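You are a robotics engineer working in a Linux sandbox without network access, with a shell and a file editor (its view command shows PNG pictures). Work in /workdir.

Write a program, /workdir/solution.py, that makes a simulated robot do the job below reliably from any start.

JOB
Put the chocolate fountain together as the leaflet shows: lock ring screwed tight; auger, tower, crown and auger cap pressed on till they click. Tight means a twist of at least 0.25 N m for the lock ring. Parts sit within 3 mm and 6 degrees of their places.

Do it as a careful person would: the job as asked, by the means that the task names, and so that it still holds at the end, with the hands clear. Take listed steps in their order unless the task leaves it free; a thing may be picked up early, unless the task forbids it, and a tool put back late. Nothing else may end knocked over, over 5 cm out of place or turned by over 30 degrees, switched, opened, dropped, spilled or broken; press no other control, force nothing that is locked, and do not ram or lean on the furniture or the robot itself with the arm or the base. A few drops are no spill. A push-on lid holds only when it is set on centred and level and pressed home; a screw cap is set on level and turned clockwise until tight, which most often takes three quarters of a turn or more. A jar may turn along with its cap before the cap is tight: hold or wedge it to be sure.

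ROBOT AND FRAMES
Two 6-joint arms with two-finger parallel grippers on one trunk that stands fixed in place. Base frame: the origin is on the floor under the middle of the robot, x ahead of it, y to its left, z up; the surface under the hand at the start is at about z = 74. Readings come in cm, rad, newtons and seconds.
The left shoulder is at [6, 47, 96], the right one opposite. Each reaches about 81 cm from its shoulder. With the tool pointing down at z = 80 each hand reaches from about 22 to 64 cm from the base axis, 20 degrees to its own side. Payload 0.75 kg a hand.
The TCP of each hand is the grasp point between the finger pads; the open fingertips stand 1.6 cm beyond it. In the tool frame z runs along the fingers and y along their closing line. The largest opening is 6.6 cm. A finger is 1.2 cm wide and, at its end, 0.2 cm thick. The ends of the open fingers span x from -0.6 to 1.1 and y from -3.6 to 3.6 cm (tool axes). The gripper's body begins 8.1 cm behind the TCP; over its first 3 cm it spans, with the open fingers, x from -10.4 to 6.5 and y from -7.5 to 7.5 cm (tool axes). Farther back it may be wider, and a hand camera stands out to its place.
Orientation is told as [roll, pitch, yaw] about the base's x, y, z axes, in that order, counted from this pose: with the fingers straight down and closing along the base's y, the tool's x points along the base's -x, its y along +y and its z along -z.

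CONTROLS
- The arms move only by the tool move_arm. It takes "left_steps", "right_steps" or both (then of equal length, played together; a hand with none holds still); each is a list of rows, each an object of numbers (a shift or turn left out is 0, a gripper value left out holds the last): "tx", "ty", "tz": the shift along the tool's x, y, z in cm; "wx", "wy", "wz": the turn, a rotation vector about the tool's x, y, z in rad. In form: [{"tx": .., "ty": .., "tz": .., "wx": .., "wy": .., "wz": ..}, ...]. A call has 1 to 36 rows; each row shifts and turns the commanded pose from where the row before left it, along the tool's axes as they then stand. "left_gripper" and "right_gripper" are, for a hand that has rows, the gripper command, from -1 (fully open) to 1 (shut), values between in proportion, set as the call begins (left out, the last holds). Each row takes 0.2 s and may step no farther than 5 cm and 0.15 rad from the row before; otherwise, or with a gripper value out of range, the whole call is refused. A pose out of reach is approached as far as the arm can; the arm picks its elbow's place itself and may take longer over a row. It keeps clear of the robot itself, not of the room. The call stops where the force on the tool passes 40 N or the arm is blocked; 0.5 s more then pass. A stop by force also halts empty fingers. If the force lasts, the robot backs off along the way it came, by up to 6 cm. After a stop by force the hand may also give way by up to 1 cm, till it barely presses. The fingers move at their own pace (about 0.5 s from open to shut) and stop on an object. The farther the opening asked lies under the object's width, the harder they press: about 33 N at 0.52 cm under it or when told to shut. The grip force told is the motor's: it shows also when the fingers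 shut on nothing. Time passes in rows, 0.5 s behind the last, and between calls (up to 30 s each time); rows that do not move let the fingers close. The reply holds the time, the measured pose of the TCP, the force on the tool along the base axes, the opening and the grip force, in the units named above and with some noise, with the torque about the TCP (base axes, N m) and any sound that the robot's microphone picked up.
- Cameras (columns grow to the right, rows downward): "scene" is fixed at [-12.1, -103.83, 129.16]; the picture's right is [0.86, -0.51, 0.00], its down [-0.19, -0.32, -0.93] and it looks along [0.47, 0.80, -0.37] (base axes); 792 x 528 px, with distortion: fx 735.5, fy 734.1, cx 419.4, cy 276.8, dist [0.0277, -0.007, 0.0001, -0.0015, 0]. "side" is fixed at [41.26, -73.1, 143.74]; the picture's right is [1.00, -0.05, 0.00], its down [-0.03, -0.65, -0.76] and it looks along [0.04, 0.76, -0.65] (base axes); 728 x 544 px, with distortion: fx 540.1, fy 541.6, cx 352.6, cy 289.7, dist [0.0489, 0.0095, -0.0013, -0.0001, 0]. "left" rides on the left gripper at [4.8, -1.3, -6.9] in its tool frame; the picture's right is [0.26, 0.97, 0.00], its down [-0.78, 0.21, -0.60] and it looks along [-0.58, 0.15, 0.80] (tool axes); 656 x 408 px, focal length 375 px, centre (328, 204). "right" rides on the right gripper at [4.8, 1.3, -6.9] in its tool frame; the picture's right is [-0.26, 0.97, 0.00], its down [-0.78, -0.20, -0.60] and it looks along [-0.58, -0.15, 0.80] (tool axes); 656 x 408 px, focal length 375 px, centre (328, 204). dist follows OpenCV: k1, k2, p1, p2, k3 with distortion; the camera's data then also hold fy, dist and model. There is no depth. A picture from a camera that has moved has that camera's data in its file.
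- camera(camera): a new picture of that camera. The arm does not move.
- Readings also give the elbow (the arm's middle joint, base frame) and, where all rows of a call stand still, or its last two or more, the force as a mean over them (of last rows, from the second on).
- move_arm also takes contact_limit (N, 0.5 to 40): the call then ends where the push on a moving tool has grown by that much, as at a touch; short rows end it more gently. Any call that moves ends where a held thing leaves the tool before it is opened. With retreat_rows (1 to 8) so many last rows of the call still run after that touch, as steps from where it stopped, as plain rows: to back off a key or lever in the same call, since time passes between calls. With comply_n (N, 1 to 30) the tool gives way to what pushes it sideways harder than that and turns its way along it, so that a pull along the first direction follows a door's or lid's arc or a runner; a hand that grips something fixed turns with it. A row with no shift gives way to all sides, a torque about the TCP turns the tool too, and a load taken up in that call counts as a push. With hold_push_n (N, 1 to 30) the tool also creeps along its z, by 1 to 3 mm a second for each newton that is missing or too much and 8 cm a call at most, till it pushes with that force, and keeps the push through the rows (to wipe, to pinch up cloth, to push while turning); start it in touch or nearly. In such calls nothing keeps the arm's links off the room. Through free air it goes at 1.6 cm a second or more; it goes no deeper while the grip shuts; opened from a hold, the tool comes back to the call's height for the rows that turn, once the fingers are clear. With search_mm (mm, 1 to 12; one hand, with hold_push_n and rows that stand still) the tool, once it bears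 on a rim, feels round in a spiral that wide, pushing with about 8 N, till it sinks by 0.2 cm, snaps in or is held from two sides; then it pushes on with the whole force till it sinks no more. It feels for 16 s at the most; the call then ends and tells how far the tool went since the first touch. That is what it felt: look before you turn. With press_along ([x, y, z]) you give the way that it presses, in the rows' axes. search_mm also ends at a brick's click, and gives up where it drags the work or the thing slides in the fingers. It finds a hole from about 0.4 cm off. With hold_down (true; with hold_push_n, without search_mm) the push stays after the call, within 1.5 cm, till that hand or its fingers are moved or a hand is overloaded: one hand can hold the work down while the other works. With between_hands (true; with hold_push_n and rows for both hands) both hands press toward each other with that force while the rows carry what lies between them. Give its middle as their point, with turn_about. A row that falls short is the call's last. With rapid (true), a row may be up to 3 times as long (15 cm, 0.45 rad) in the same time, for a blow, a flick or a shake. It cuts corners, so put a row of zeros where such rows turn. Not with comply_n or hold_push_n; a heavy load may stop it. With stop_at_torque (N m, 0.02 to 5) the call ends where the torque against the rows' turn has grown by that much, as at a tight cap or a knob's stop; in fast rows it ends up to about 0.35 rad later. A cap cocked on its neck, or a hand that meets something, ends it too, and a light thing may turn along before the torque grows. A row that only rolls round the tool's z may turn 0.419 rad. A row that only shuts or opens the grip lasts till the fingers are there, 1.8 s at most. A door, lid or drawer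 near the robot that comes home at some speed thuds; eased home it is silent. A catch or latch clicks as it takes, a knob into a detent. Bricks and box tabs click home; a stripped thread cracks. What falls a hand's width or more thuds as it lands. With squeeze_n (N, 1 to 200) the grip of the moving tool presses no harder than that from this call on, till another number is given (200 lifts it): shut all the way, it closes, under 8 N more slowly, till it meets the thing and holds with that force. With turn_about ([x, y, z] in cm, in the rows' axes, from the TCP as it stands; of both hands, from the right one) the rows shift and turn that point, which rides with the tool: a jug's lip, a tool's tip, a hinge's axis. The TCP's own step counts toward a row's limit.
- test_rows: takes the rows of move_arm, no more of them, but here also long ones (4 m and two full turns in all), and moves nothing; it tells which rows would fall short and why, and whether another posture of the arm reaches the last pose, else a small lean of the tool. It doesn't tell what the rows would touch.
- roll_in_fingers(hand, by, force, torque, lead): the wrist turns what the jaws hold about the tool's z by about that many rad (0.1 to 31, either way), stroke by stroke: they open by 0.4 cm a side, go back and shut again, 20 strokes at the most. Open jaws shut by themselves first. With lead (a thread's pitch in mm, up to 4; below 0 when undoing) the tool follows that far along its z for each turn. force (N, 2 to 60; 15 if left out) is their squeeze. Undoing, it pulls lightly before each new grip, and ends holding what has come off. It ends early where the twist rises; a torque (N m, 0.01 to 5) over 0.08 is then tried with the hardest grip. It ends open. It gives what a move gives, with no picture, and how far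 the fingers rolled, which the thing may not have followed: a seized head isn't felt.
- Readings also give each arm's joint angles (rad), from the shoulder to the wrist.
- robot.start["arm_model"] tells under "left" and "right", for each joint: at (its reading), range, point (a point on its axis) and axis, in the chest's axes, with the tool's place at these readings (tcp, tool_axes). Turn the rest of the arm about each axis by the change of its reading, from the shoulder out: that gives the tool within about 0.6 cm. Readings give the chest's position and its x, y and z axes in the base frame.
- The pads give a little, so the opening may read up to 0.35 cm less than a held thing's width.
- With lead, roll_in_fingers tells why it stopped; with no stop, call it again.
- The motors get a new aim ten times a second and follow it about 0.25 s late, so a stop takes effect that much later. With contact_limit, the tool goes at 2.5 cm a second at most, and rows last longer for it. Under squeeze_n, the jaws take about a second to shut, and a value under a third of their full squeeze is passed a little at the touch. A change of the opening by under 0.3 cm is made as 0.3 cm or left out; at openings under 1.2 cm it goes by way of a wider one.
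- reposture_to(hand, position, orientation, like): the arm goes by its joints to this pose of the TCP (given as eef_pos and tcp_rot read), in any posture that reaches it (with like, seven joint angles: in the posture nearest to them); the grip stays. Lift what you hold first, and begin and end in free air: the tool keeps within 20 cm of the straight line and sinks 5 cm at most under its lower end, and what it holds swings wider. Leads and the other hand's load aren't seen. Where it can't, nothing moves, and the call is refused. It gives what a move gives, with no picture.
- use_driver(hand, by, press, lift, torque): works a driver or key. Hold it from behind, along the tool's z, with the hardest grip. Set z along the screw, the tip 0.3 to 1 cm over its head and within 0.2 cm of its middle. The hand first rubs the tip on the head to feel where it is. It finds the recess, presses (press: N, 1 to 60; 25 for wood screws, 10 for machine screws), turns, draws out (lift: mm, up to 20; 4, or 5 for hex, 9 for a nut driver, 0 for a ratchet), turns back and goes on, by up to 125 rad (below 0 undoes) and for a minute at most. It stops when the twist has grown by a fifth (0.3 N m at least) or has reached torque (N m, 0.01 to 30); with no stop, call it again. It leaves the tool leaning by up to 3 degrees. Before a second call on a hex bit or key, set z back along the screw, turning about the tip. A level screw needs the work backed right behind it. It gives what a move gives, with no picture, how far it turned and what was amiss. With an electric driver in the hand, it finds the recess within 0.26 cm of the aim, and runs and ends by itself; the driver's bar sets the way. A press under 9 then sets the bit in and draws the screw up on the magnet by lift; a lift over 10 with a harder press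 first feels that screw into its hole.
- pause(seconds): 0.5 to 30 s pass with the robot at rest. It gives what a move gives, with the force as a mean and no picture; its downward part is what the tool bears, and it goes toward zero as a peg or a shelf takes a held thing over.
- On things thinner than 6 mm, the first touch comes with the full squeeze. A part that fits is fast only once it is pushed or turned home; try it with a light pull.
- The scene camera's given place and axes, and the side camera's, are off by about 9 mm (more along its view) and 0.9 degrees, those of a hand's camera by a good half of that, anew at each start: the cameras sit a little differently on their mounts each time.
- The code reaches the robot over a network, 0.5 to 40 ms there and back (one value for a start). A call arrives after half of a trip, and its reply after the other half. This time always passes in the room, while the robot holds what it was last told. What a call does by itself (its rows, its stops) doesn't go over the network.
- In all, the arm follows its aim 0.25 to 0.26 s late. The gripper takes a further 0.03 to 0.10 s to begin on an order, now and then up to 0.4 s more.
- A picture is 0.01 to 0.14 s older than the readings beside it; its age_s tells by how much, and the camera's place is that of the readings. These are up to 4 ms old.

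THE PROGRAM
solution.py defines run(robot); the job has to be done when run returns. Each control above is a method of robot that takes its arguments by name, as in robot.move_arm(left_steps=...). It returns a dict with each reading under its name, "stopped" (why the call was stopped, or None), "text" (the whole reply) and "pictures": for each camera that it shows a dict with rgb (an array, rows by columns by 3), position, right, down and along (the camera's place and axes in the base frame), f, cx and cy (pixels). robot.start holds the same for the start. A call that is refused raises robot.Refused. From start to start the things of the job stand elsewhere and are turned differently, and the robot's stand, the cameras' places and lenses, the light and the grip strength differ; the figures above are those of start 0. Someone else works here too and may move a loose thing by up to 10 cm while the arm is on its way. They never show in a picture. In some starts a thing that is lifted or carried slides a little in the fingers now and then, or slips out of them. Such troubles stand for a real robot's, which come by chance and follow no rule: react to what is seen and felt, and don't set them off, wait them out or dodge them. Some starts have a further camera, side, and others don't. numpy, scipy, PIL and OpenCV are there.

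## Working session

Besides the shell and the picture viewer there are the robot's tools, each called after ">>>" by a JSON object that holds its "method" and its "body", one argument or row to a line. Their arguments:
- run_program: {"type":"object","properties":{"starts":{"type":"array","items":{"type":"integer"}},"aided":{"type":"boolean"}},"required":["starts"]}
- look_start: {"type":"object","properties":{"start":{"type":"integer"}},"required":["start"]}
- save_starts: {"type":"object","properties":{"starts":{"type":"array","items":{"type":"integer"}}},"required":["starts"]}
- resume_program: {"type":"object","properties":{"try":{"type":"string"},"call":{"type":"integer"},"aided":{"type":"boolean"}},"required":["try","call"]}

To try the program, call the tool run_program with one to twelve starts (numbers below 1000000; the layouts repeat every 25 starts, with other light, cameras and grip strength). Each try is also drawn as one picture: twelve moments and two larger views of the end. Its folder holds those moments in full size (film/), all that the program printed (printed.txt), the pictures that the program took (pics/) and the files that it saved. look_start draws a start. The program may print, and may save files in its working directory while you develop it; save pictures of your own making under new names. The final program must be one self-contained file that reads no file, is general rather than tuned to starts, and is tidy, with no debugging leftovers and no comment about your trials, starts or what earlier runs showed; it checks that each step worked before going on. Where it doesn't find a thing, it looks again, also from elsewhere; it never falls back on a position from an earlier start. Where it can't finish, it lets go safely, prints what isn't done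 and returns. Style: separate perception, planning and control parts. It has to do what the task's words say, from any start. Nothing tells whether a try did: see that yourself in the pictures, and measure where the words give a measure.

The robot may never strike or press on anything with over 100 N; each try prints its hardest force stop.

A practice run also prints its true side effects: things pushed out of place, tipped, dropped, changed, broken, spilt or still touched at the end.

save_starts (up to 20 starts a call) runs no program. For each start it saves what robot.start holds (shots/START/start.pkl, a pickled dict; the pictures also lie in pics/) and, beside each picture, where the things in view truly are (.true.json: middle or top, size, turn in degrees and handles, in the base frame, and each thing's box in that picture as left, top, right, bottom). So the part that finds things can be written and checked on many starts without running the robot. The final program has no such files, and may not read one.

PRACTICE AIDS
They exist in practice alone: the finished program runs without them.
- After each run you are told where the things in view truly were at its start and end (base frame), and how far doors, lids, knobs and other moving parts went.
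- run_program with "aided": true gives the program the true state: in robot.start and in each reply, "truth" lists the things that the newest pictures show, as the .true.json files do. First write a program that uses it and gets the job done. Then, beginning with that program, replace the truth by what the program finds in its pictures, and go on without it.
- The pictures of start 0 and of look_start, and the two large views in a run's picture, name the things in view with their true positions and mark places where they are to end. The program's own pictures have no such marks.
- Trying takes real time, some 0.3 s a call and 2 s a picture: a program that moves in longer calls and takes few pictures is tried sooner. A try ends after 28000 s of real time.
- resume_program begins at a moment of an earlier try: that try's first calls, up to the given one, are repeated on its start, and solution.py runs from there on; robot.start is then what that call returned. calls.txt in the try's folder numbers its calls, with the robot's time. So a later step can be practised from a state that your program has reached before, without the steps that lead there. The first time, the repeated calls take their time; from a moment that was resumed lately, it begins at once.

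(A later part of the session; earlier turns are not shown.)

```bash
cd /workdir; sed -n 400,760p src/2_perception.py
```

```text
            heights = self.heights.copy()
            for i in range(1, len(heights)):  # the leaflet leans away from the robot
                heights[i] = np.minimum(heights[i], heights[i - 1] + 2.5)
            heights = np.maximum(grey_opening(grey_closing(heights, 4), 3), self.deck)
            self.field = distance_transform_edt(np.arange(1, self.LEVELS + 1) > heights[..., None])
        index = np.clip(np.round(points - self.CORNER), 0, np.array(self.field.shape) - 1).astype(int)
        return self.field[tuple(index.T)]


@dataclass
class View:
    """A hand camera's picture with the readings that go with it."""
    hand: str
    image: Image
    joints: dict
    widths: dict


def spread_of(shift, turn):
    return np.diag(np.r_[np.broadcast_to(shift, 3), np.broadcast_to(turn, 3)] ** 2.0)


def spacing_for(name, pose):
    """How far apart to sample a part's edges at a pose in the camera's frame."""
    return max(norm(apply(pose, SHAPES[name].middle)), 6) * (3 + SHAPES[name].radius / 2) / FOCAL


# How the parts that can do so lie on their sides: the lean of the axis in degrees, and the height of the middle.
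ON_SIDE = {"tower": [(96, 2.2)], "auger": [(90, 0.95)], "crown": [(63, 2.2), (90, 2.68)], "auger cap": [(90, 1.21)]}


def resting_poses(name, toppled):
    """The ways in which a part may lie on the table, at the table's origin: as laid out, or after a fall."""
    shape = SHAPES[name]
    standing, turned_over = [frame(Z * TABLE)], [frame(Z * TABLE) @ shape.end_for_end]
    on_side = [frame(Z * (TABLE + height), rotation(yaw * Z) @ rotation(lean * DEG * Y)) @ frame(-shape.middle)
               for lean, height in ON_SIDE.get(name, ()) for yaw in np.arange(0, 360, 10 if shape.height > 10 else 30) * DEG]
    if name in ("tower", "auger"):
        return on_side + standing * (name == "tower" and toppled)
    return standing + (on_side + turned_over * (name == "crown")) * toppled


class Scene:
    """Keeps the model and the terrain up to date from pictures."""

    GOOD, SURE = 0.55, 0.72

    def __init__(self, chains):
        self.model, self.terrain = Model(chains), Terrain()
        self.doubtful, self.fixed = set(), []

    def trusted(self):
        """The parts whose places are not in doubt."""
        return [name for name, parent in self.model.parents.items() if not {name, parent} & self.doubtful]

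    def robot_solids(self, hand, width):
        tool, places = self.model.arm(hand, self.model.joints[hand])
        forearm = frame(places[4], rotation_onto(Z, unit(places[2] - places[4])))
        return ([apply(tool, solid) for solid in fingers(width) + GRIPPER]
                + [apply(forearm, slab((-3.2, 3.2), (-3.2, 3.2), (-2, 32)))])

    def unblocked(self, view):
        """The pixels that neither hand covers."""
        into_camera = inverse(self.model.camera(view.hand))
        own = [apply(self.model.tool(view.hand), solid) for solid in fingers(view.widths[view.hand])]
        mask = np.zeros(PICTURE, np.uint8)
        for solid in own + self.robot_solids(OTHER[view.hand], view.widths[OTHER[view.hand]]):
            near, far = apply(into_camera, solid)
            points = np.vstack([near + u * (far - near) for u in np.linspace(0, 1, 21)])
            uv = np.clip(pixels(points[points[:, 2] > 0.8]), -5000, 5000)
            if len(uv) > 2:
                cv2.fillConvexPoly(mask, cv2.convexHull(np.round(uv).astype(np.int32)), 1)
        mask[:2], mask[-2:], mask[:, :2], mask[:, -2:] = 1, 1, 1, 1
        return cv2.dilate(mask, np.ones((9, 9), np.uint8)) == 0

    def tracer(self, view, name, free):
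        """A function that gives a part's visible edges at a pose in the camera's frame."""
        shape, into_camera = SHAPES[name], inverse(self.model.camera(view.hand))
        others = [(SHAPES[other], into_camera @ self.model.pose(other)) for other in self.trusted() if other != name]
        squash, holder = np.eye(4), self.model.parents.get(name)
        if name == "sealing ring" and holder in HANDS:
            across = self.model.local(name)[1, :3]
            squash[:3, :3] -= max(0.0, 0.98 - view.widths[holder] / (2 * shape.radius)) * np.outer(across, across)

        def trace(pose):
            pose = pose @ squash
            eye = np.linalg.inv(pose)[:3, 3]
            points, tangents = shape.contour(eye, spacing_for(name, pose))
            inside = apply(pose, points)
            keep = lookup(free, pixels(inside)) & (inside[:, 2] > 1)
            keep[keep] = ~shape.hides(points[keep], eye, 0.15)
            rays = unit(inside)
            for other, place in others:
                near = keep & (np.linalg.norm(rays @ skew(apply(place, other.middle)), axis=1) < other.size)
                if near.any():
                    back = inverse(place)
                    keep[near] = ~other.hides(apply(back, inside[near]), back[:3, 3], 0.05)
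            yield view.image, inside[keep], tangents[keep] @ pose[:3, :3].T
        return trace

    def outlook(self, hand, q, widths, names):
        """The shares of some parts' edges that a hand's camera would see at joint readings q."""
        joints = self.model.joints
        self.model.joints = {**joints, hand: q}
        view = View(hand, None, self.model.joints, widths)
        free, shares = self.unblocked(view), []
        for name in names:
            pose = inverse(self.model.camera(hand)) @ self.model.pose(name)
            whole = len(SHAPES[name].contour(inverse(pose)[:3, 3], spacing_for(name, pose))[0])
            shares.append(len(next(self.tracer(view, name, free)(pose))[1]) / whole)
        self.model.joints = joints
        return np.array(shares)

    def disturbance(self, name):
        """How a part may have moved unnoticed, in its parent's frame."""
        parent, local = self.model.parents[name], self.model.local(name)
        if parent in HANDS:
            return self.about_grip(local, spread_of((0.4, 0.05, 0.4), (0.03, 0.12, 0.03)))
        if parent == "base":
            return spread_of((0.1, 0.1, 0.4), 0.04)
        return spread_of((0.4, 0.4, 0.01), (0.01, 0.01, 0.06) if abs(local[2, 2]) < 0.5 else
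                         0.03 if name == "auger" else 0.002)

    @staticmethod
    def about_grip(local, spread):
        """A spread of shifts and turns about the fingertips, as one about the held part's origin."""
        lever = np.eye(6)
        lever[:3, 3:] = -skew(local[:3, 3] - Z)
        return lever @ spread @ lever.T

    def coloured(self, view, name, pose, free, unseen=1.0):
        """The shares of a part's unblocked pixels that are not table, and that have its colour."""
        uv = pixels(apply(pose, SHAPES[name].inside))
        uv = uv[lookup(free, uv)]
        if len(uv) < 4:
            return unseen, unseen
        colours = view.image.colours
        return 1 - lookup(colours["table"], uv).mean(), lookup(colours[SHAPES[name].colour], uv).mean()

    def track(self, view, name, free):
        """Fits a part where it is expected. Tells whether it is there, or None if too little of it shows.

        The small parts look much alike from either end, so they are tried the other way round as well.
        """
        model = self.model
        pose, slopes = model.sight(view.hand, name)
        loose = "base" if name in self.fixed else name
        own, disturbance = slopes[:, model.slots[loose]], self.disturbance(loose)
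        spread = slopes @ model.covariance @ slopes.T
        trace = self.tracer(view, name, free)
        if len(next(trace(pose))[1]) < 24:
            return None
        fits = [fit_part(SHAPES[name], trace, pose, spread + share * own @ disturbance @ own.T) for share in (0.02, 1)]
        fits = [fit for fit in fits if fit and fit.count >= 24]
        if not fits:
            return None
        fit = fits[-1] if fits[-1].quality > fits[0].quality + 0.08 else fits[0]
        if name in ("crown", "auger cap") and model.parents[name] is None and fit.quality < 0.92:
            rival = fit_part(SHAPES[name], trace, pose @ SHAPES[name].end_for_end, spread + own @ disturbance @ own.T)
            if rival and rival.count >= 45 and rival.quality > max(fit.quality + 0.08, self.SURE):
                model.place(name, None, model.pose(name) @ SHAPES[name].end_for_end, disturbance)
                fit = rival
        self.report(view, name, fit)
        covered = self.coloured(view, name, fit.pose, free)[0]
        if fit.quality < (self.GOOD if covered > 0.5 else self.SURE):
            if covered < 0.2 and fit.quality < 0.4 and model.parents[name] is None and name != "auger":
                self.doubtful.add(name)
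            return False if fit.count >= 40 or covered < 0.2 else None
        model.absorb(view.hand, name, fit, loose, disturbance)
        return True

    def report(self, view, name, fit):
        pass

    def uncovered(self, view, name, free):
        """Those of some pixels that no other known part covers."""
        into_camera, known = inverse(self.model.camera(view.hand)), np.zeros(PICTURE, np.uint8)
        for other in set(self.trusted()) - {name}:
            rim = apply(into_camera @ self.model.pose(other), SHAPES[other].hull)
            if rim[:, 2].min() > 1:
                cv2.fillConvexPoly(known, cv2.convexHull(np.round(pixels(rim)).astype(np.int32)), 1)
        return free & (known == 0)

    def patches(self, view, name, free, rests):
        """Where a part, resting in one of some ways, would fill a patch of its colour, as (score, pose)."""
        shape, colours, camera = SHAPES[name], view.image.colours, self.model.camera(view.hand)
        step = 0.4 if shape.size < 3.2 else 0.6
        spots = np.mgrid[24:85:step, -62:64:step, 0:1].reshape(3, -1).T
        spots = spots[np.linalg.norm(spots[:, :2] - camera[:2, 3], axis=1) < 1.5 * (camera[2, 3] - TABLE) + 5]
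        free = self.uncovered(view, name, free)
        tinted = cv2.dilate(np.uint8(colours[shape.colour] & free), np.ones((7, 7), np.uint8)) > 0
        ground = colours["table"] | colours["glare"]
        moves, directions = np.float32(spots @ camera[:3, :3]), np.float32(circles([(1, 0)], 16)[:, :2])
        for rest in rests:
            inside, hull = (np.float32(apply(inverse(camera) @ rest, points)) for points in (shape.inside, shape.hull))
            likely = np.flatnonzero(lookup(tinted, pixels(inside[::27] + moves[:, None])).any(1))
            few = pixels(inside[::7] + moves[likely, None])
            likely = likely[(lookup(tinted, few).mean(1) > 0.3) & (lookup(colours["table"], few).mean(1) < 0.6)]
            rim = np.float32(pixels(hull + moves[likely, None]))
            rim = np.take_along_axis(rim, (rim @ directions.T).argmax(1)[..., None], 1)
            seen = lookup(free, rim + 4 * directions)
            bare = (seen & lookup(ground, rim + 4 * directions)).sum(1) / (seen.sum(1) + 0.3 * (~seen).sum(1))
            sharp = (seen & lookup(view.image.busy, rim)).sum(1) / (seen.sum(1) + 0.1)
            likely, outlined = likely[bare > 0.5], (bare * (0.3 + 0.7 * sharp))[bare > 0.5]
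            uv = pixels(inside + moves[likely, None])
            seen = lookup(free, uv)
            filled = (seen & ~lookup(colours["table"], uv)).sum(1) / (seen.sum(1) + 0.2 * (~seen).sum(1))
            score = filled * outlined * (lookup(colours[shape.colour], uv).sum(1) > 0.25 * seen.sum(1))
            yield from ((score[i], shifted(rest, spots[likely[i]])) for i in np.flatnonzero(score > 0.35))

    def candidates(self, view, name, free, rests):
        """The best of those poses, a few at each of several places."""
        shape, best = SHAPES[name], []
        for score, pose in sorted(self.patches(view, name, free, rests), key=lambda item: -item[0]):
            rivals = [other for _, other in best if norm(apply(pose - other, shape.middle)) < 2 * shape.size]
            if len(rivals) < 4 and all(norm(apply(pose - other, shape.middle)) > 1.2 or pose[:3, 2] @ other[:3, 2] < 0.9
                                       for other in rivals):
                best.append((score, pose))
            if len(best) == 16:
                break
        return best + [(score, pose @ shape.end_for_end) for score, pose in best if name == "auger"]

    def spot(self, view, name, free, toppled=False):
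        """A part's best fit anywhere on the table in a picture: (merit, resting pose, fit) or None."""
        camera, standing_auger = self.model.camera(view.hand), name == "auger" and not toppled
        turn = np.kron(np.eye(2), camera[:3, :3].T)
        found, sign = [], "block" if standing_auger else name
        for score, pose in self.candidates(view, sign, free, resting_poses(sign, toppled)):
            pose = shifted(pose, Z * 0.5 * standing_auger)
            spread = spread_of(0.6, (0.03, 0.03, 0.1 if abs(pose[2, 2]) < 0.5 else 0.03))
            trace = self.tracer(view, name, free)
            fit = fit_part(SHAPES[name], trace, inverse(camera) @ pose, turn @ spread @ turn.T)
            if fit and fit.count >= 22:
                whole = len(SHAPES[name].contour(inverse(fit.pose)[:3, 3], spacing_for(name, fit.pose))[0])
                if fit.quality > 0.65 and fit.count > (0.15 if standing_auger else 0.4) * whole:
                    found.append((fit.quality * score * min(1.0, 1.5 * fit.count / whole), pose, fit))
        return max(found, key=lambda item: item[0], default=None)

    def search_base(self, view):
        """Looks for the base by the basin that covers it, and enters it into the model."""
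        model, free = self.model, self.unblocked(view)
        before, seat, spread = model.pose("base"), model.local("basin"), spread_of((1, 1, 0.01), 0.001)
        candidates = self.candidates(view, "basin", free, [frame(Z * TABLE) @ seat])
        self.doubtful.discard("base")
        for _, pose in candidates:
            model.place("base", None, pose @ inverse(seat), spread)
            if self.track(view, "basin", free):
                return True
        model.place("base", None, before, spread)
        self.doubtful.add("base")
        return False

    def search_fountain(self, view, name, heights):
        """Looks for a fallen part on the fountain's axis and in the basin, and enters it into the model."""
        model, shape, free = self.model, SHAPES[name], self.unblocked(view)
        camera, base = model.camera(view.hand), model.pose("base")
        poses = [base @ frame(Z * height) for height in heights]
        if "basin" in self.fixed and shape.colour != "steel":
            floor = [base @ frame(axes=rotation(angle * Z)) @ frame([radius, 0, 6.6 + slope * 1.5], rotation(-slope * Y))
                     for angle in np.arange(36) * 10 * DEG for radius in np.arange(1.5 + shape.radius, 7.5, 0.7)
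                     for slope in [np.clip((radius + shape.radius - 5.5) * 0.12, 0, 0.6)]]
            poses += sorted(floor, key=lambda pose: -self.coloured(view, name, inverse(camera) @ pose, free, 0.0)[1])[:6]
        turn, spread = np.kron(np.eye(2), camera[:3, :3].T), spread_of((0.4, 0.4, 0.4), (0.12, 0.12, 0.001))
        fits = [(fit_part(shape, self.tracer(view, name, free), inverse(camera) @ pose, turn @ spread @ turn.T), pose)
                for pose in poses]
        fits = [(fit, pose) for fit, pose in fits if fit and fit.count >= 40 and fit.quality > 0.62
                and self.coloured(view, name, fit.pose, free)[1] > 0.4]
        if not fits:
            return False
        fit, pose = max(fits, key=lambda item: item[0].quality)
        self.report(view, name + " on fountain", fit)
        model.place(name, "base", pose, spread)
        model.absorb(view.hand, name, fit, name, np.zeros((6, 6)))
        self.doubtful.discard(name)
        return True

    def adopt(self, view, name, pose, fit):
        """Enters a spotted part into the model."""
        spread = (spread_of((5, 5, 0.3), (0.02, 0.02, 0.3)) if abs(pose[2, 2]) < 0.5 else
                  spread_of((5, 5, 0.02), 0.012 if name == "auger" else 0.001))
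        self.model.place(name, None, pose, spread)
        self.model.absorb(view.hand, name, fit, name, np.zeros((6, 6)))
        self.doubtful.discard(name)
        self.move_block_along(name)

    def move_block_along(self, name):
        model = self.model
        if name == "auger" and model.parents[name] is None and model.pose(name)[2, 2] > 0.9:
            model.place("block", None, frame([*model.pose(name)[:2, 3], TABLE]), np.zeros((6, 6)))

    def study(self, view, names=None):
        """Updates the model from a picture. Tells for the parts in sight whether they are there."""
        model = self.model
        model.moved_to(view.joints)
        free, verdicts = self.unblocked(view), {}
        for name in SHAPES:
            if (name in model.parents and name != "block" and (names is None or name in names)
                    and model.parents[name] not in self.doubtful):
                verdict = self.track(view, name, free)
                if verdict is not None:
                    verdicts[name] = verdict
                if verdict:
                    self.doubtful.discard(name)
                    self.move_block_along(name)
        return verdicts

    def search(self, views, name, toppled=False):
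        """Looks for a part in all of some pictures, and enters its best sighting into the model."""
        sightings = []
        for view in views:
            self.model.moved_to(view.joints)
            found = self.spot(view, name, self.unblocked(view), toppled)
            if found:
                sightings.append((*found, view))
        if not sightings:
            return False
        merit, pose, fit, view = max(sightings, key=lambda item: item[0])
        self.model.moved_to(view.joints)
        self.report(view, name + " spotted %.2f" % merit, fit)
        self.adopt(view, name, pose, fit)
        return True

    def take_stock(self, views):
        """Finds the parts in overview pictures, and calibrates the arms on them."""
        model = self.model
        for name in SHAPES:
            if name not in model.parents and name != "block" and self.search(views, name):
                for view in views:
                    self.study(view, [name])
        for hand in HANDS:
            model.reset(hand, np.diag(model.ARM ** 2))
        for name in model.parents:
            lying = abs(model.pose(name)[2, 2]) < 0.5
            model.reset(name, spread_of((2, 2, 0.3), 0.05) if lying else
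                        spread_of((2, 2, 0.01), 0.012 if name == "auger" else 0.001))
        votes = [self.study(view) for view in views]
        for name in model.parents.keys() - {"block"}:
            if sum(vote.get(name) is True for vote in votes) <= sum(vote.get(name) is False for vote in votes) / 2:
                self.doubtful.add(name)
        for view in views:
            self.carve(view)
        for name in model.parents:
            self.terrain.clear_around(apply(model.pose(name), SHAPES[name].inside))

    def lose(self, name):
        """Notes that a part has left the fingers."""
        self.model.place(name, None, frame([*self.model.pose(name)[:2, 3], TABLE]), spread_of(0.5, 0.02))
        self.doubtful.add(name)

    def fix(self, name, pose):
        """Notes that a part sits in its place on the fountain."""
        self.model.place(name, "base", pose, spread_of(0.05, 0.004))
        self.fixed.append(name)

    def carve(self, view):
        self.model.moved_to(view.joints)
        self.terrain.carve(self.model.camera(view.hand), view.image.colours["table"] & self.unblocked(view))
```

```bash
cd /workdir; cat src/3_planning.py
```

```text
# ======================================================================================
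# Planning
# ======================================================================================

@dataclass(frozen=True)
class Hold:
    """Where the pads take a part: how high, how wide it is there, how deep, and how far beside its axis.

    risk is a cost for holds in which the part may swing or slip.
    """
    height: float
    width: float
    depth: float
    aside: float = 0.0
    risk: float = 0.0

    def tool(self, tilt):
        """The tool's pose in the part's frame."""
        return frame([0, self.aside, self.height], leaning(0, tilt)) @ frame([-0.32, 0, self.depth - FINGERTIP])

    @property
    def opening(self):
        return min(self.width + 2.0, OPENING)


class Prod(Hold):
    """Where the fingertips, a width apart, bear on a part from above."""

    def tool(self, tilt):
        return frame([self.depth * tilt, 0, self.height], leaning(0, tilt)) @ frame([-0.8, 0, -FINGERTIP])

    @property
    def opening(self):
        return self.width


@dataclass(frozen=True)
class Step:
    """A step of the leaflet. Gates are the tight spots on the way down, as (part, height on it, play)."""
    name: str
    finish: str
    gates: tuple
    host: str
    seat: float
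    holds: tuple
    tilts: tuple
    shut: float = 0.0
    prod: Prod = None

    @property
    def grip(self):
        """The least width of the part between the pads."""
        return self.shut or min(hold.width for hold in self.holds)


STEPS = [
    Step("basin", "rest", (("base", 8.72, 0.12),), "base", 6.17,
         (Hold(3.4, 0.27, 0.6, 8.665), Hold(3.4, 0.27, 0.6, -8.665)), (0, 10, 20, 30)),
    Step("sealing ring", "rest", (("base", 8.72, 0.14),), "base", 6.58,
         (Hold(0.5, 4.4, 0.35),), (0, 8, 16, 24, 30), shut=3.85),
    Step("lock ring", "screw", (("base", 8.72, 0.1),), "base", 7.38,
         (Hold(0.9, 4.92, 0.5),), (0, 8, 16, 24, 30, 35)),
    Step("auger", "click", (("base", 10.0, 0.15),), "base", 8.6,
         (Hold(15.5, 0.76, 0.6),), (15, 30, 45, 60, 75, 90)),
    Step("tower", "click", (("auger", 14.3, 0.18), ("base", 10.0, 0.12)), "base", 8.8,
         (Hold(5.7, 4.16, 1.2), Hold(6.6, 4.16, 1.2, risk=0.5), Hold(8.5, 3.52, 1.2, risk=4)),
         (45, 55, 65, 75, 90, 105, -60, -75, -90)),
    Step("large tier", "rest", (("tower", 5.41, 0.06),), "tower", 1.96,
         (Hold(3.5, 5.02, 1.0),), (45, 50, 55, 60)),
    Step("medium tier", "rest", (("tower", 9.1, 0.06),), "tower", 5.85,
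         (Hold(3.1, 4.38, 1.0),), (35, 40, 45, 50, 55)),
    Step("small tier", "rest", (("tower", 12.13, 0.05),), "tower", 9.54,
         (Hold(2.7, 3.72, 1.0),), (20, 30, 40, 45, 50)),
    Step("crown", "click", (("tower", 13.48, 0.07),), "tower", 12.55,
         (Hold(2.15, 5.36, 0.7), Hold(1.9, 5.36, 0.4, risk=4)), (10, 20, 30, 40, 45, 50), prod=Prod(1.52, 2.9, 0.6)),
    Step("auger cap", "click", (("auger", 16.6, 0.06),), "auger", 15.6,
         (Hold(1.15, 2.42, 0.55), Hold(0.8, 2.42, 0.5, risk=4)), (10, 20, 30, 40, 45), prod=Prod(1.8, 0.7, 0.0)),
]

OVERVIEWS = {"left": [(30, 44, -35, -28), (50, 44, 25, -18), (50, 34, -15, -8), (54, 34, -45, 2),
                      (42, 24, -65, -18), (26, 34, -65, -8), (30, 34, -60, -28)],
             "right": [(30, -39, -10, -18), (50, -49, 25, -18), (46, -29, -5, -18), (46, -19, 65, 2),
                       (26, -9, 30, -8), (30, -19, 80, -8), (30, -24, 15, -18)]}
HOME = {"left": (28, 40, -30, -15), "right": (28, -40, 30, -15)}
ANY_TILT = (0, 15, 30, 38, 44, 50, 60, 70, 90, 105, 120, 135)
DETOURS = ((6, 0, 0), (14, 0, 0), (24, 0, 0), (4, 8, 0), (12, 12, 0), (24, 12, 0), (32, 20, 0), (2, 0, 10), (2, 0, 18))
STANDOFF, LIFT, HEADROOM = 6.0, 5.0, 3.0


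@dataclass
class Grasp:
    """How a hand takes a part: turned by spin about the part's axis, and coming from an approach posture."""
    cost: float
    hand: str
    hold: Hold
    tilt: float
    spin: float
    posture: np.ndarray
    approach: np.ndarray

    @property
    def rider(self):
        """The part's pose in the tool's frame."""
        return inverse(self.hold.tool(self.tilt))


def spun(pose, angle):
    return pose @ frame(axes=rotation(angle * Z))


def backed(tool, distance):
    return shifted(tool, -distance * tool[:3, 2])


class Room:
    """What one arm has to keep clear of."""

    FOREARM, THICKNESS = np.linspace(0, 1, 9)[:, None], 3.8

    def __init__(self, scene, hand, others=(), without=()):
        """others are the postures that the other arm is reckoned with."""
        model = scene.model
        self.model, self.terrain, self.hand = model, scene.terrain, hand
        self.parts = {name: inverse(model.pose(name)) for name, parent in model.parents.items()
                      if parent not in HANDS and name not in without}
        clouds, load = [], model.held(OTHER[hand])
        for q in others:
            tool, forearm = self.limbs(OTHER[hand], q)
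            clouds += [apply(tool, GRIPPER_POINTS), apply(tool, self.fingers(OPENING))]
            clouds += [forearm + 0.7 * self.THICKNESS * way for way in np.vstack([np.eye(3), -np.eye(3)])]
            if load:
                clouds.append(apply(tool @ model.local(load), SHAPES[load].surface))
        self.other = cKDTree(np.vstack(clouds)) if clouds else None

    @staticmethod
    def fingers(width):
        return np.vstack([FINGER_POINTS * [1, side, 1] + side * Y * width / 2 for side in (1, -1)])

    def limbs(self, hand, q):
        tool, places = self.model.arm(hand, q)
        return tool, places[4] + self.FOREARM * (places[2] - places[4])

    def distance(self, points, but=(), table=True):
        least = self.terrain.distance(points).min()
        if table:
            least = min(least, points[:, 2].min() - TABLE)
        for name, back in self.parts.items():
            if name not in but:
                least = min(least, SHAPES[name].distance(apply(back, points)).min())
        if self.other:
            least = min(least, self.other.query(points, distance_upper_bound=9)[0].min() - 1.5)
        return least

    def body(self, q):
        """How far the gripper's body and the forearm are from anything."""
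        tool, forearm = self.limbs(self.hand, q)
        return min(self.distance(apply(tool, GRIPPER_POINTS)), self.distance(forearm) - self.THICKNESS)

    def clearance(self, q, width):
        """How far the arm, its fingers and what they hold are from anything."""
        points, load = self.fingers(width), self.model.held(self.hand)
        if load:
            points = np.vstack([points, apply(self.model.local(load), SHAPES[load].surface)])
        return min(self.body(q), self.distance(apply(self.model.arm(self.hand, q)[0], points)))


class Planner:
    """Chooses postures and paths from what the scene holds."""

    def __init__(self, scene):
        self.scene, self.model = scene, scene.model
        self.failures = []

    def overhead(self, hand, spot):
        x, y, azimuth, tilt = spot
        return self.posture(hand, frame(), frame([x, y, TABLE + 32], leaning(azimuth * DEG, tilt * DEG)))

    def posture(self, hand, rider, goal):
        """A posture with little roll of the forearm that puts the rider on the goal, or None."""
        options = self.model.postures(hand, goal @ inverse(rider))
        if not options:
            return None
        q = min(options, key=lambda q: abs(q[3]))
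        return q if abs(q[4]) > 25 * DEG else self.model.reach(hand, q, rider, goal, roll=0.0)

    @staticmethod
    def strain(q):
        """A cost for postures that are stretched out or near the joints' limits."""
        spare = np.minimum(q - Chain.LOW, Chain.HIGH - q)
        return (max(0.0, 50 * DEG - q[2]) / (20 * DEG)) ** 2 + (np.maximum(0, 1 - spare / (12 * DEG)) ** 2).sum() * 2

    @staticmethod
    def tightness(clearance, least, ample):
        return np.inf if clearance < least else 3 * max(0.0, (ample - clearance) / (ample - least)) ** 2

    def weakness(self, step, hand, q):
        """A cost for postures in which a downward push bears on the forearm's soft roll joint."""
        tool, _, axes = self.model.chains[hand].forward(q)
        return (12 if step.finish == "click" else 3) * (np.cross(tool[:3, 2], Z) @ axes[3]) ** 2

    def top(self, name):
        """The height above the base's foot that a part has to clear."""
        return max(self.model.pose(other)[2, 3] - TABLE + SHAPES[other].height
                   for other, parent in self.model.parents.items()
                   if other != name and "base" in (other, parent))

    def ledges(self, name):
        """The heights above the base's foot at which a part may come to rest on the fountain's axis."""
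        step = next(step for step in STEPS if step.name == name)
        stops = [(step.host, step.seat), *(gate[:2] for gate in step.gates)]
        heights = [self.model.pose(host)[2, 3] - TABLE + height for host, height in stops]
        return np.arange(min(heights), max(heights) + 0.5, 0.7)

    def picks(self, step, hand, hold, tilt, room):
        """The ways to take a part where it is."""
        pose, grasp = self.model.pose(step.name), hold.tool(tilt)
        spins = np.arange(24) * 15 * DEG
        if abs(pose[2, 2]) < 0.5:
            spins = np.arctan2(pose[2, 1], pose[2, 0]) + np.add.outer([0, 180], [0, -8, 8, -16, 16]).ravel() * DEG
        for spin in spins:
            goal = spun(pose, spin)
            q = self.posture(hand, inverse(grasp), goal)
            if q is None:
                continue
            tool = self.model.arm(hand, q)[0]
            away = self.model.line(hand, q, None, backed(tool, STANDOFF), STANDOFF)
            lifted = self.model.line(hand, q, None, shifted(tool, Z * LIFT), LIFT)
            if away and lifted and apply(tool, room.fingers(hold.opening))[:, 2].min() > TABLE - 0.3:
                tips = min(room.distance(apply(backed(tool, back), room.fingers(hold.opening)), [step.name], False)
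                           for back in (0.3, STANDOFF / 2))
                cost = (self.strain(q) + self.strain(away[-1]) + self.tightness(tips, 0.2, 1.5) + 20 * tool[2, 1] ** 2
                        + self.tightness(min(room.body(q), room.body(away[-1]) - 1), 0.3, 2.5))
                yield Grasp(cost + 0.1 * q[3] ** 2 + 0.05 * q[5] ** 2, hand, hold, tilt, spin, q, away[-1])

    def arrivals(self, step, hand, rider, opening, room):
        """The ways to lower a part that rides on the tool into its seat, as (cost, posture over the fountain)."""
        base = self.model.pose("base")
        seat = frame([*base[:2, 3], self.model.pose(step.host)[2, 3] + step.seat])
        entry = frame([*base[:2, 3], TABLE + self.top(step.name) + HEADROOM])
        for spin in self.model.chains[hand].azimuth(base[:3, 3]) + np.arange(-18, 18) * 10 * DEG:
            q = self.posture(hand, rider, spun(seat, spin))
            if q is None:
                continue
            tool = self.model.arm(hand, q)[0]
            up = self.model.line(hand, q, rider, shifted(tool @ rider, entry[:3, 3] - seat[:3, 3]), 7)
            away = self.model.line(hand, q, None, backed(tool, STANDOFF), STANDOFF)
            if up and away:
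                tips = room.distance(apply(tool, room.fingers(opening)), ["basin"])
                yield (max(self.strain(q), self.strain(up[-1])) + self.tightness(tips, 0.0, 0.3)
                       + self.tightness(min(room.body(p) for p in [q] + up), 0.3, 2.0)
                       + self.weakness(step, hand, q) + 0.05 * q[5] ** 2), up[-1]

    def grasps(self, step):
        """The ways to take a part and to finish its step, the best first."""
        found, on_fountain = [], self.model.parents[step.name] == "base"
        for hand in HANDS:
            room, free = Room(self.scene, hand), Room(self.scene, hand, without=[step.name])
            for hold, tilt in itertools.product(step.holds, np.radians(step.tilts)):
                grasp = min(self.picks(step, hand, hold, tilt, room), default=None,
                            key=lambda grasp: grasp.cost + on_fountain * self.weakness(step, hand, grasp.posture))
                if grasp is None or grasp.cost == np.inf:
                    continue
                if not on_fountain:
                    grasp.cost += min((cost for cost, _ in self.arrivals(step, hand, grasp.rider, hold.opening, free)),
                                      default=np.inf)
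                elif step.finish == "screw":
                    pose = spun(self.model.pose(step.name), grasp.spin)
                    grasp.cost += 60 / (1 + sum(len(self.arc(hand, grasp.posture, grasp.rider, pose, way, free))
                                                for way in (1, -1)))
                else:
                    grasp.cost += self.weakness(step, hand, grasp.posture)
                grasp.cost += self.blame(grasp)
                found.append(grasp)
        return sorted((grasp for grasp in found if grasp.cost < np.inf), key=lambda grasp: grasp.cost)

    def shifts(self, step):
        """The ways to take a part only to put it down in a better place, the best first."""
        found = [grasp for hand in HANDS for room in [Room(self.scene, hand)]
                 for hold, tilt in itertools.product(step.holds, np.radians(ANY_TILT))
                 for grasp in self.picks(step, hand, hold, tilt, room) if grasp.cost < np.inf]
        return sorted(found, key=lambda grasp: grasp.cost + self.blame(grasp))

    def foreseen(self, step):
        """A planner for the scene as it will be when a step's turn has come."""
        scene = copy.deepcopy(self.scene)
        for earlier in STEPS[:STEPS.index(step)]:
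            scene.model.place(earlier.name, "base", scene.model.pose(earlier.host) @ frame(Z * earlier.seat), 0.0)
        return Planner(scene)

    def is_cut_off(self, step):
        """Whether the fountain will grow into the way to a part that can be taken now."""
        now, later = (min((grasp.cost for grasp in planner.shifts(step)), default=np.inf)
                      for planner in (self, self.foreseen(step)))
        return now + 1.5 < later

    def prods(self, step):
        """The ways to bear on a part from above, the best first."""
        found = [grasp for hand in HANDS for room in [Room(self.scene, hand, without=[step.name, "auger", "tower"])]
                 for tilt in np.radians((12, 20, 28, 36)) for grasp in self.picks(step, hand, step.prod, tilt, room)]
        for grasp in found:
            grasp.cost += self.weakness(step, grasp.hand, grasp.posture) + 3 * grasp.tilt ** 2 + self.blame(grasp)
        return sorted((grasp for grasp in found if grasp.cost < np.inf), key=lambda grasp: grasp.cost)

    def blame(self, grasp):
        """A cost for grasps that are risky, or like those that have failed before."""
        return grasp.hold.risk + sum(1 + 1.5 * ((other.hand, other.tilt) == (grasp.hand, grasp.tilt))
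                                     for other in self.failures if other.hold == grasp.hold)

    def free_places(self, hand, room):
        """Where a hand can put down what it holds, as (resting pose, posture above it).

        No place is behind the fountain. The part is set as upright as the grip allows, else with its top to the arm.
        """
        name = self.model.held(hand)
        rider = self.model.local(name)
        rests = resting_poses(name, False)[::3] if SHAPES[name].height > 10 else resting_poses(name, True)
        spots = np.mgrid[30:60:4, -42:56:4, 0:1].reshape(3, -1).T
        shoulder, base = self.model.chains[hand].shoulder * [1, 1, 0], self.model.pose("base")[:3, 3] * [1, 1, 0]
        ways = shoulder + np.linspace(0, 1, 30)[:, None, None] * (spots - shoulder)
        spots = spots[np.linalg.norm(ways - base, axis=2).min(0) > 17]
        wanted = 0.3 * self.model.pose(name)[:3, 3] + 0.7 * np.array([42, 30 * SIDE[hand], 0])
        for spot in spots[np.argsort(np.linalg.norm(spots - wanted, axis=1))]:
            options = []
            for rest in (shifted(rest, spot) for rest in rests):
                if room.distance(apply(rest, SHAPES[name].surface), table=False) < 3.5:
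                    continue
                for pose in (spun(rest, spin) for spin in np.arange(24) * 15 * DEG):
                    tool = pose @ inverse(rider)
                    if tool[2, 2] > -0.3 or abs(tool[2, 1]) > 0.25:
                        continue
                    down, up = (self.posture(hand, rider, shifted(pose, Z * height)) for height in (0.8, LIFT))
                    if down is not None and up is not None and room.body(down) > 0.3 and abs(up - down).max() < 0.6:
                        awkward = pose[:3, 2] @ (unit(spot - shoulder) - 5 * Z)
                        options.append((self.strain(down) + self.strain(up) + 0.1 * down[3] ** 2 + awkward, pose, up))
            if options:
                yield min(options, key=lambda option: option[0])[1:]

    def arc(self, hand, q, rider, goal, way, room):
        """Postures that turn the rider about the goal's axis, one way, as far as the arm comfortably can."""
        path = [q]
        for angle in np.arange(1, 30) * 7 * DEG:
            q = self.model.reach(hand, q, rider, spun(goal, way * angle))
            if (q is None or abs(q - path[-1]).max() > 20 * DEG or room.body(q) < min(0.6, room.body(path[-1]) - 0.05)
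                    or self.strain(q) > max(1.0, self.strain(path[-1]))
                    or self.model.reach(hand, q, None, backed(self.model.arm(hand, q)[0], STANDOFF)) is None):
                break
            path.append(q)
        return path[1:]

    def viewpoints(self, hand, target, distance, elevations, room):
        """Postures from which a hand's camera has a point between its fingers, as (cost, posture, bearing)."""
        found, radial = [], self.model.chains[hand].azimuth(target)
        for turn, elevation, farther in itertools.product(range(-90, 91, 15), elevations, (0, 6)):
            seen = np.array([4.8, 0, -6.9]) + (distance + farther) * np.array([-np.sin(28 * DEG), 0, np.cos(28 * DEG)])
            axes = leaning(radial + turn * DEG, (62 - elevation) * DEG)
            q = self.posture(hand, frame(seen), frame(target, axes))
            if q is not None:
                cost = (self.strain(q) + self.tightness(room.clearance(q, OPENING), 2.5, 4.5) / 3
                        + 0.05 * farther + 0.1 * (turn * DEG) ** 2 + 0.05 * q[3] ** 2)
                found.append((cost, q, radial + turn * DEG))
        return sorted((item for item in found if item[0] < np.inf), key=lambda item: item[0])

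    def route(self, hand, start, goal, width, room):
        """The postures to swing through on a short, low and clear way from start to goal, or None.

        It may lead by detours from either end: up, back toward the shoulder, and on toward the other end.
        """
        def travel(a, b):
            return float(abs(a - b) @ [60, 60, 45, 15, 25, 10])

        def is_clear(a, b):
            for u in np.linspace(0, 1, int(travel(a, b) / 2.5) + 2)[1:-1]:
                q = a + u * (b - a)
                if room.clearance(q, width) < min(2.5, *(gap + 0.05 * travel(q, end) for end, gap in ends)):
                    return False
            return True

        ends = [(q, room.clearance(q, width) - 0.3) for q in (start, goal)]
        nodes = [start, goal, self.overhead(hand, HOME[hand])]
        tools = [self.model.arm(hand, q)[0] for q in (start, goal)]
        for q, tool, far in zip((start, goal), tools, tools[::-1]):
            inward, onward = (unit((point - tool[:3, 3]) * [1, 1, 0] + 1e-6)
                              for point in (self.model.chains[hand].shoulder, far[:3, 3]))
            for up, back, on in DETOURS:
                nodes.append(self.model.reach(hand, q, None, shifted(tool, up * Z + back * inward + on * onward)))
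        nodes += [np.r_[a[:3], b[3:]] for a, b in itertools.product(nodes[3:], (start, goal)) if a is not None]
        nodes = nodes[:2] + [q for q in nodes[2:] if q is not None and room.clearance(q, width) > 2.5]
        tolls = [10 + 2 * max(0.0, self.model.arm(hand, q)[0][2, 3] - max(tool[2, 3] for tool in tools)) for q in nodes]
        queue, reached = [(0.0, 0.0, (0,))], set()
        while queue:
            _, gone, path = heapq.heappop(queue)
            if path[-1] in reached or (len(path) > 1 and not is_clear(nodes[path[-2]], nodes[path[-1]])):
                continue
            if path[-1] == 1:
                return [nodes[i] for i in path[1:]]
            reached.add(path[-1])
            for i in set(range(len(nodes))) - reached:
                further = gone + travel(nodes[path[-1]], nodes[i]) + tolls[i]
                heapq.heappush(queue, (further + travel(nodes[i], goal), further, path + (i,)))
        return None
```

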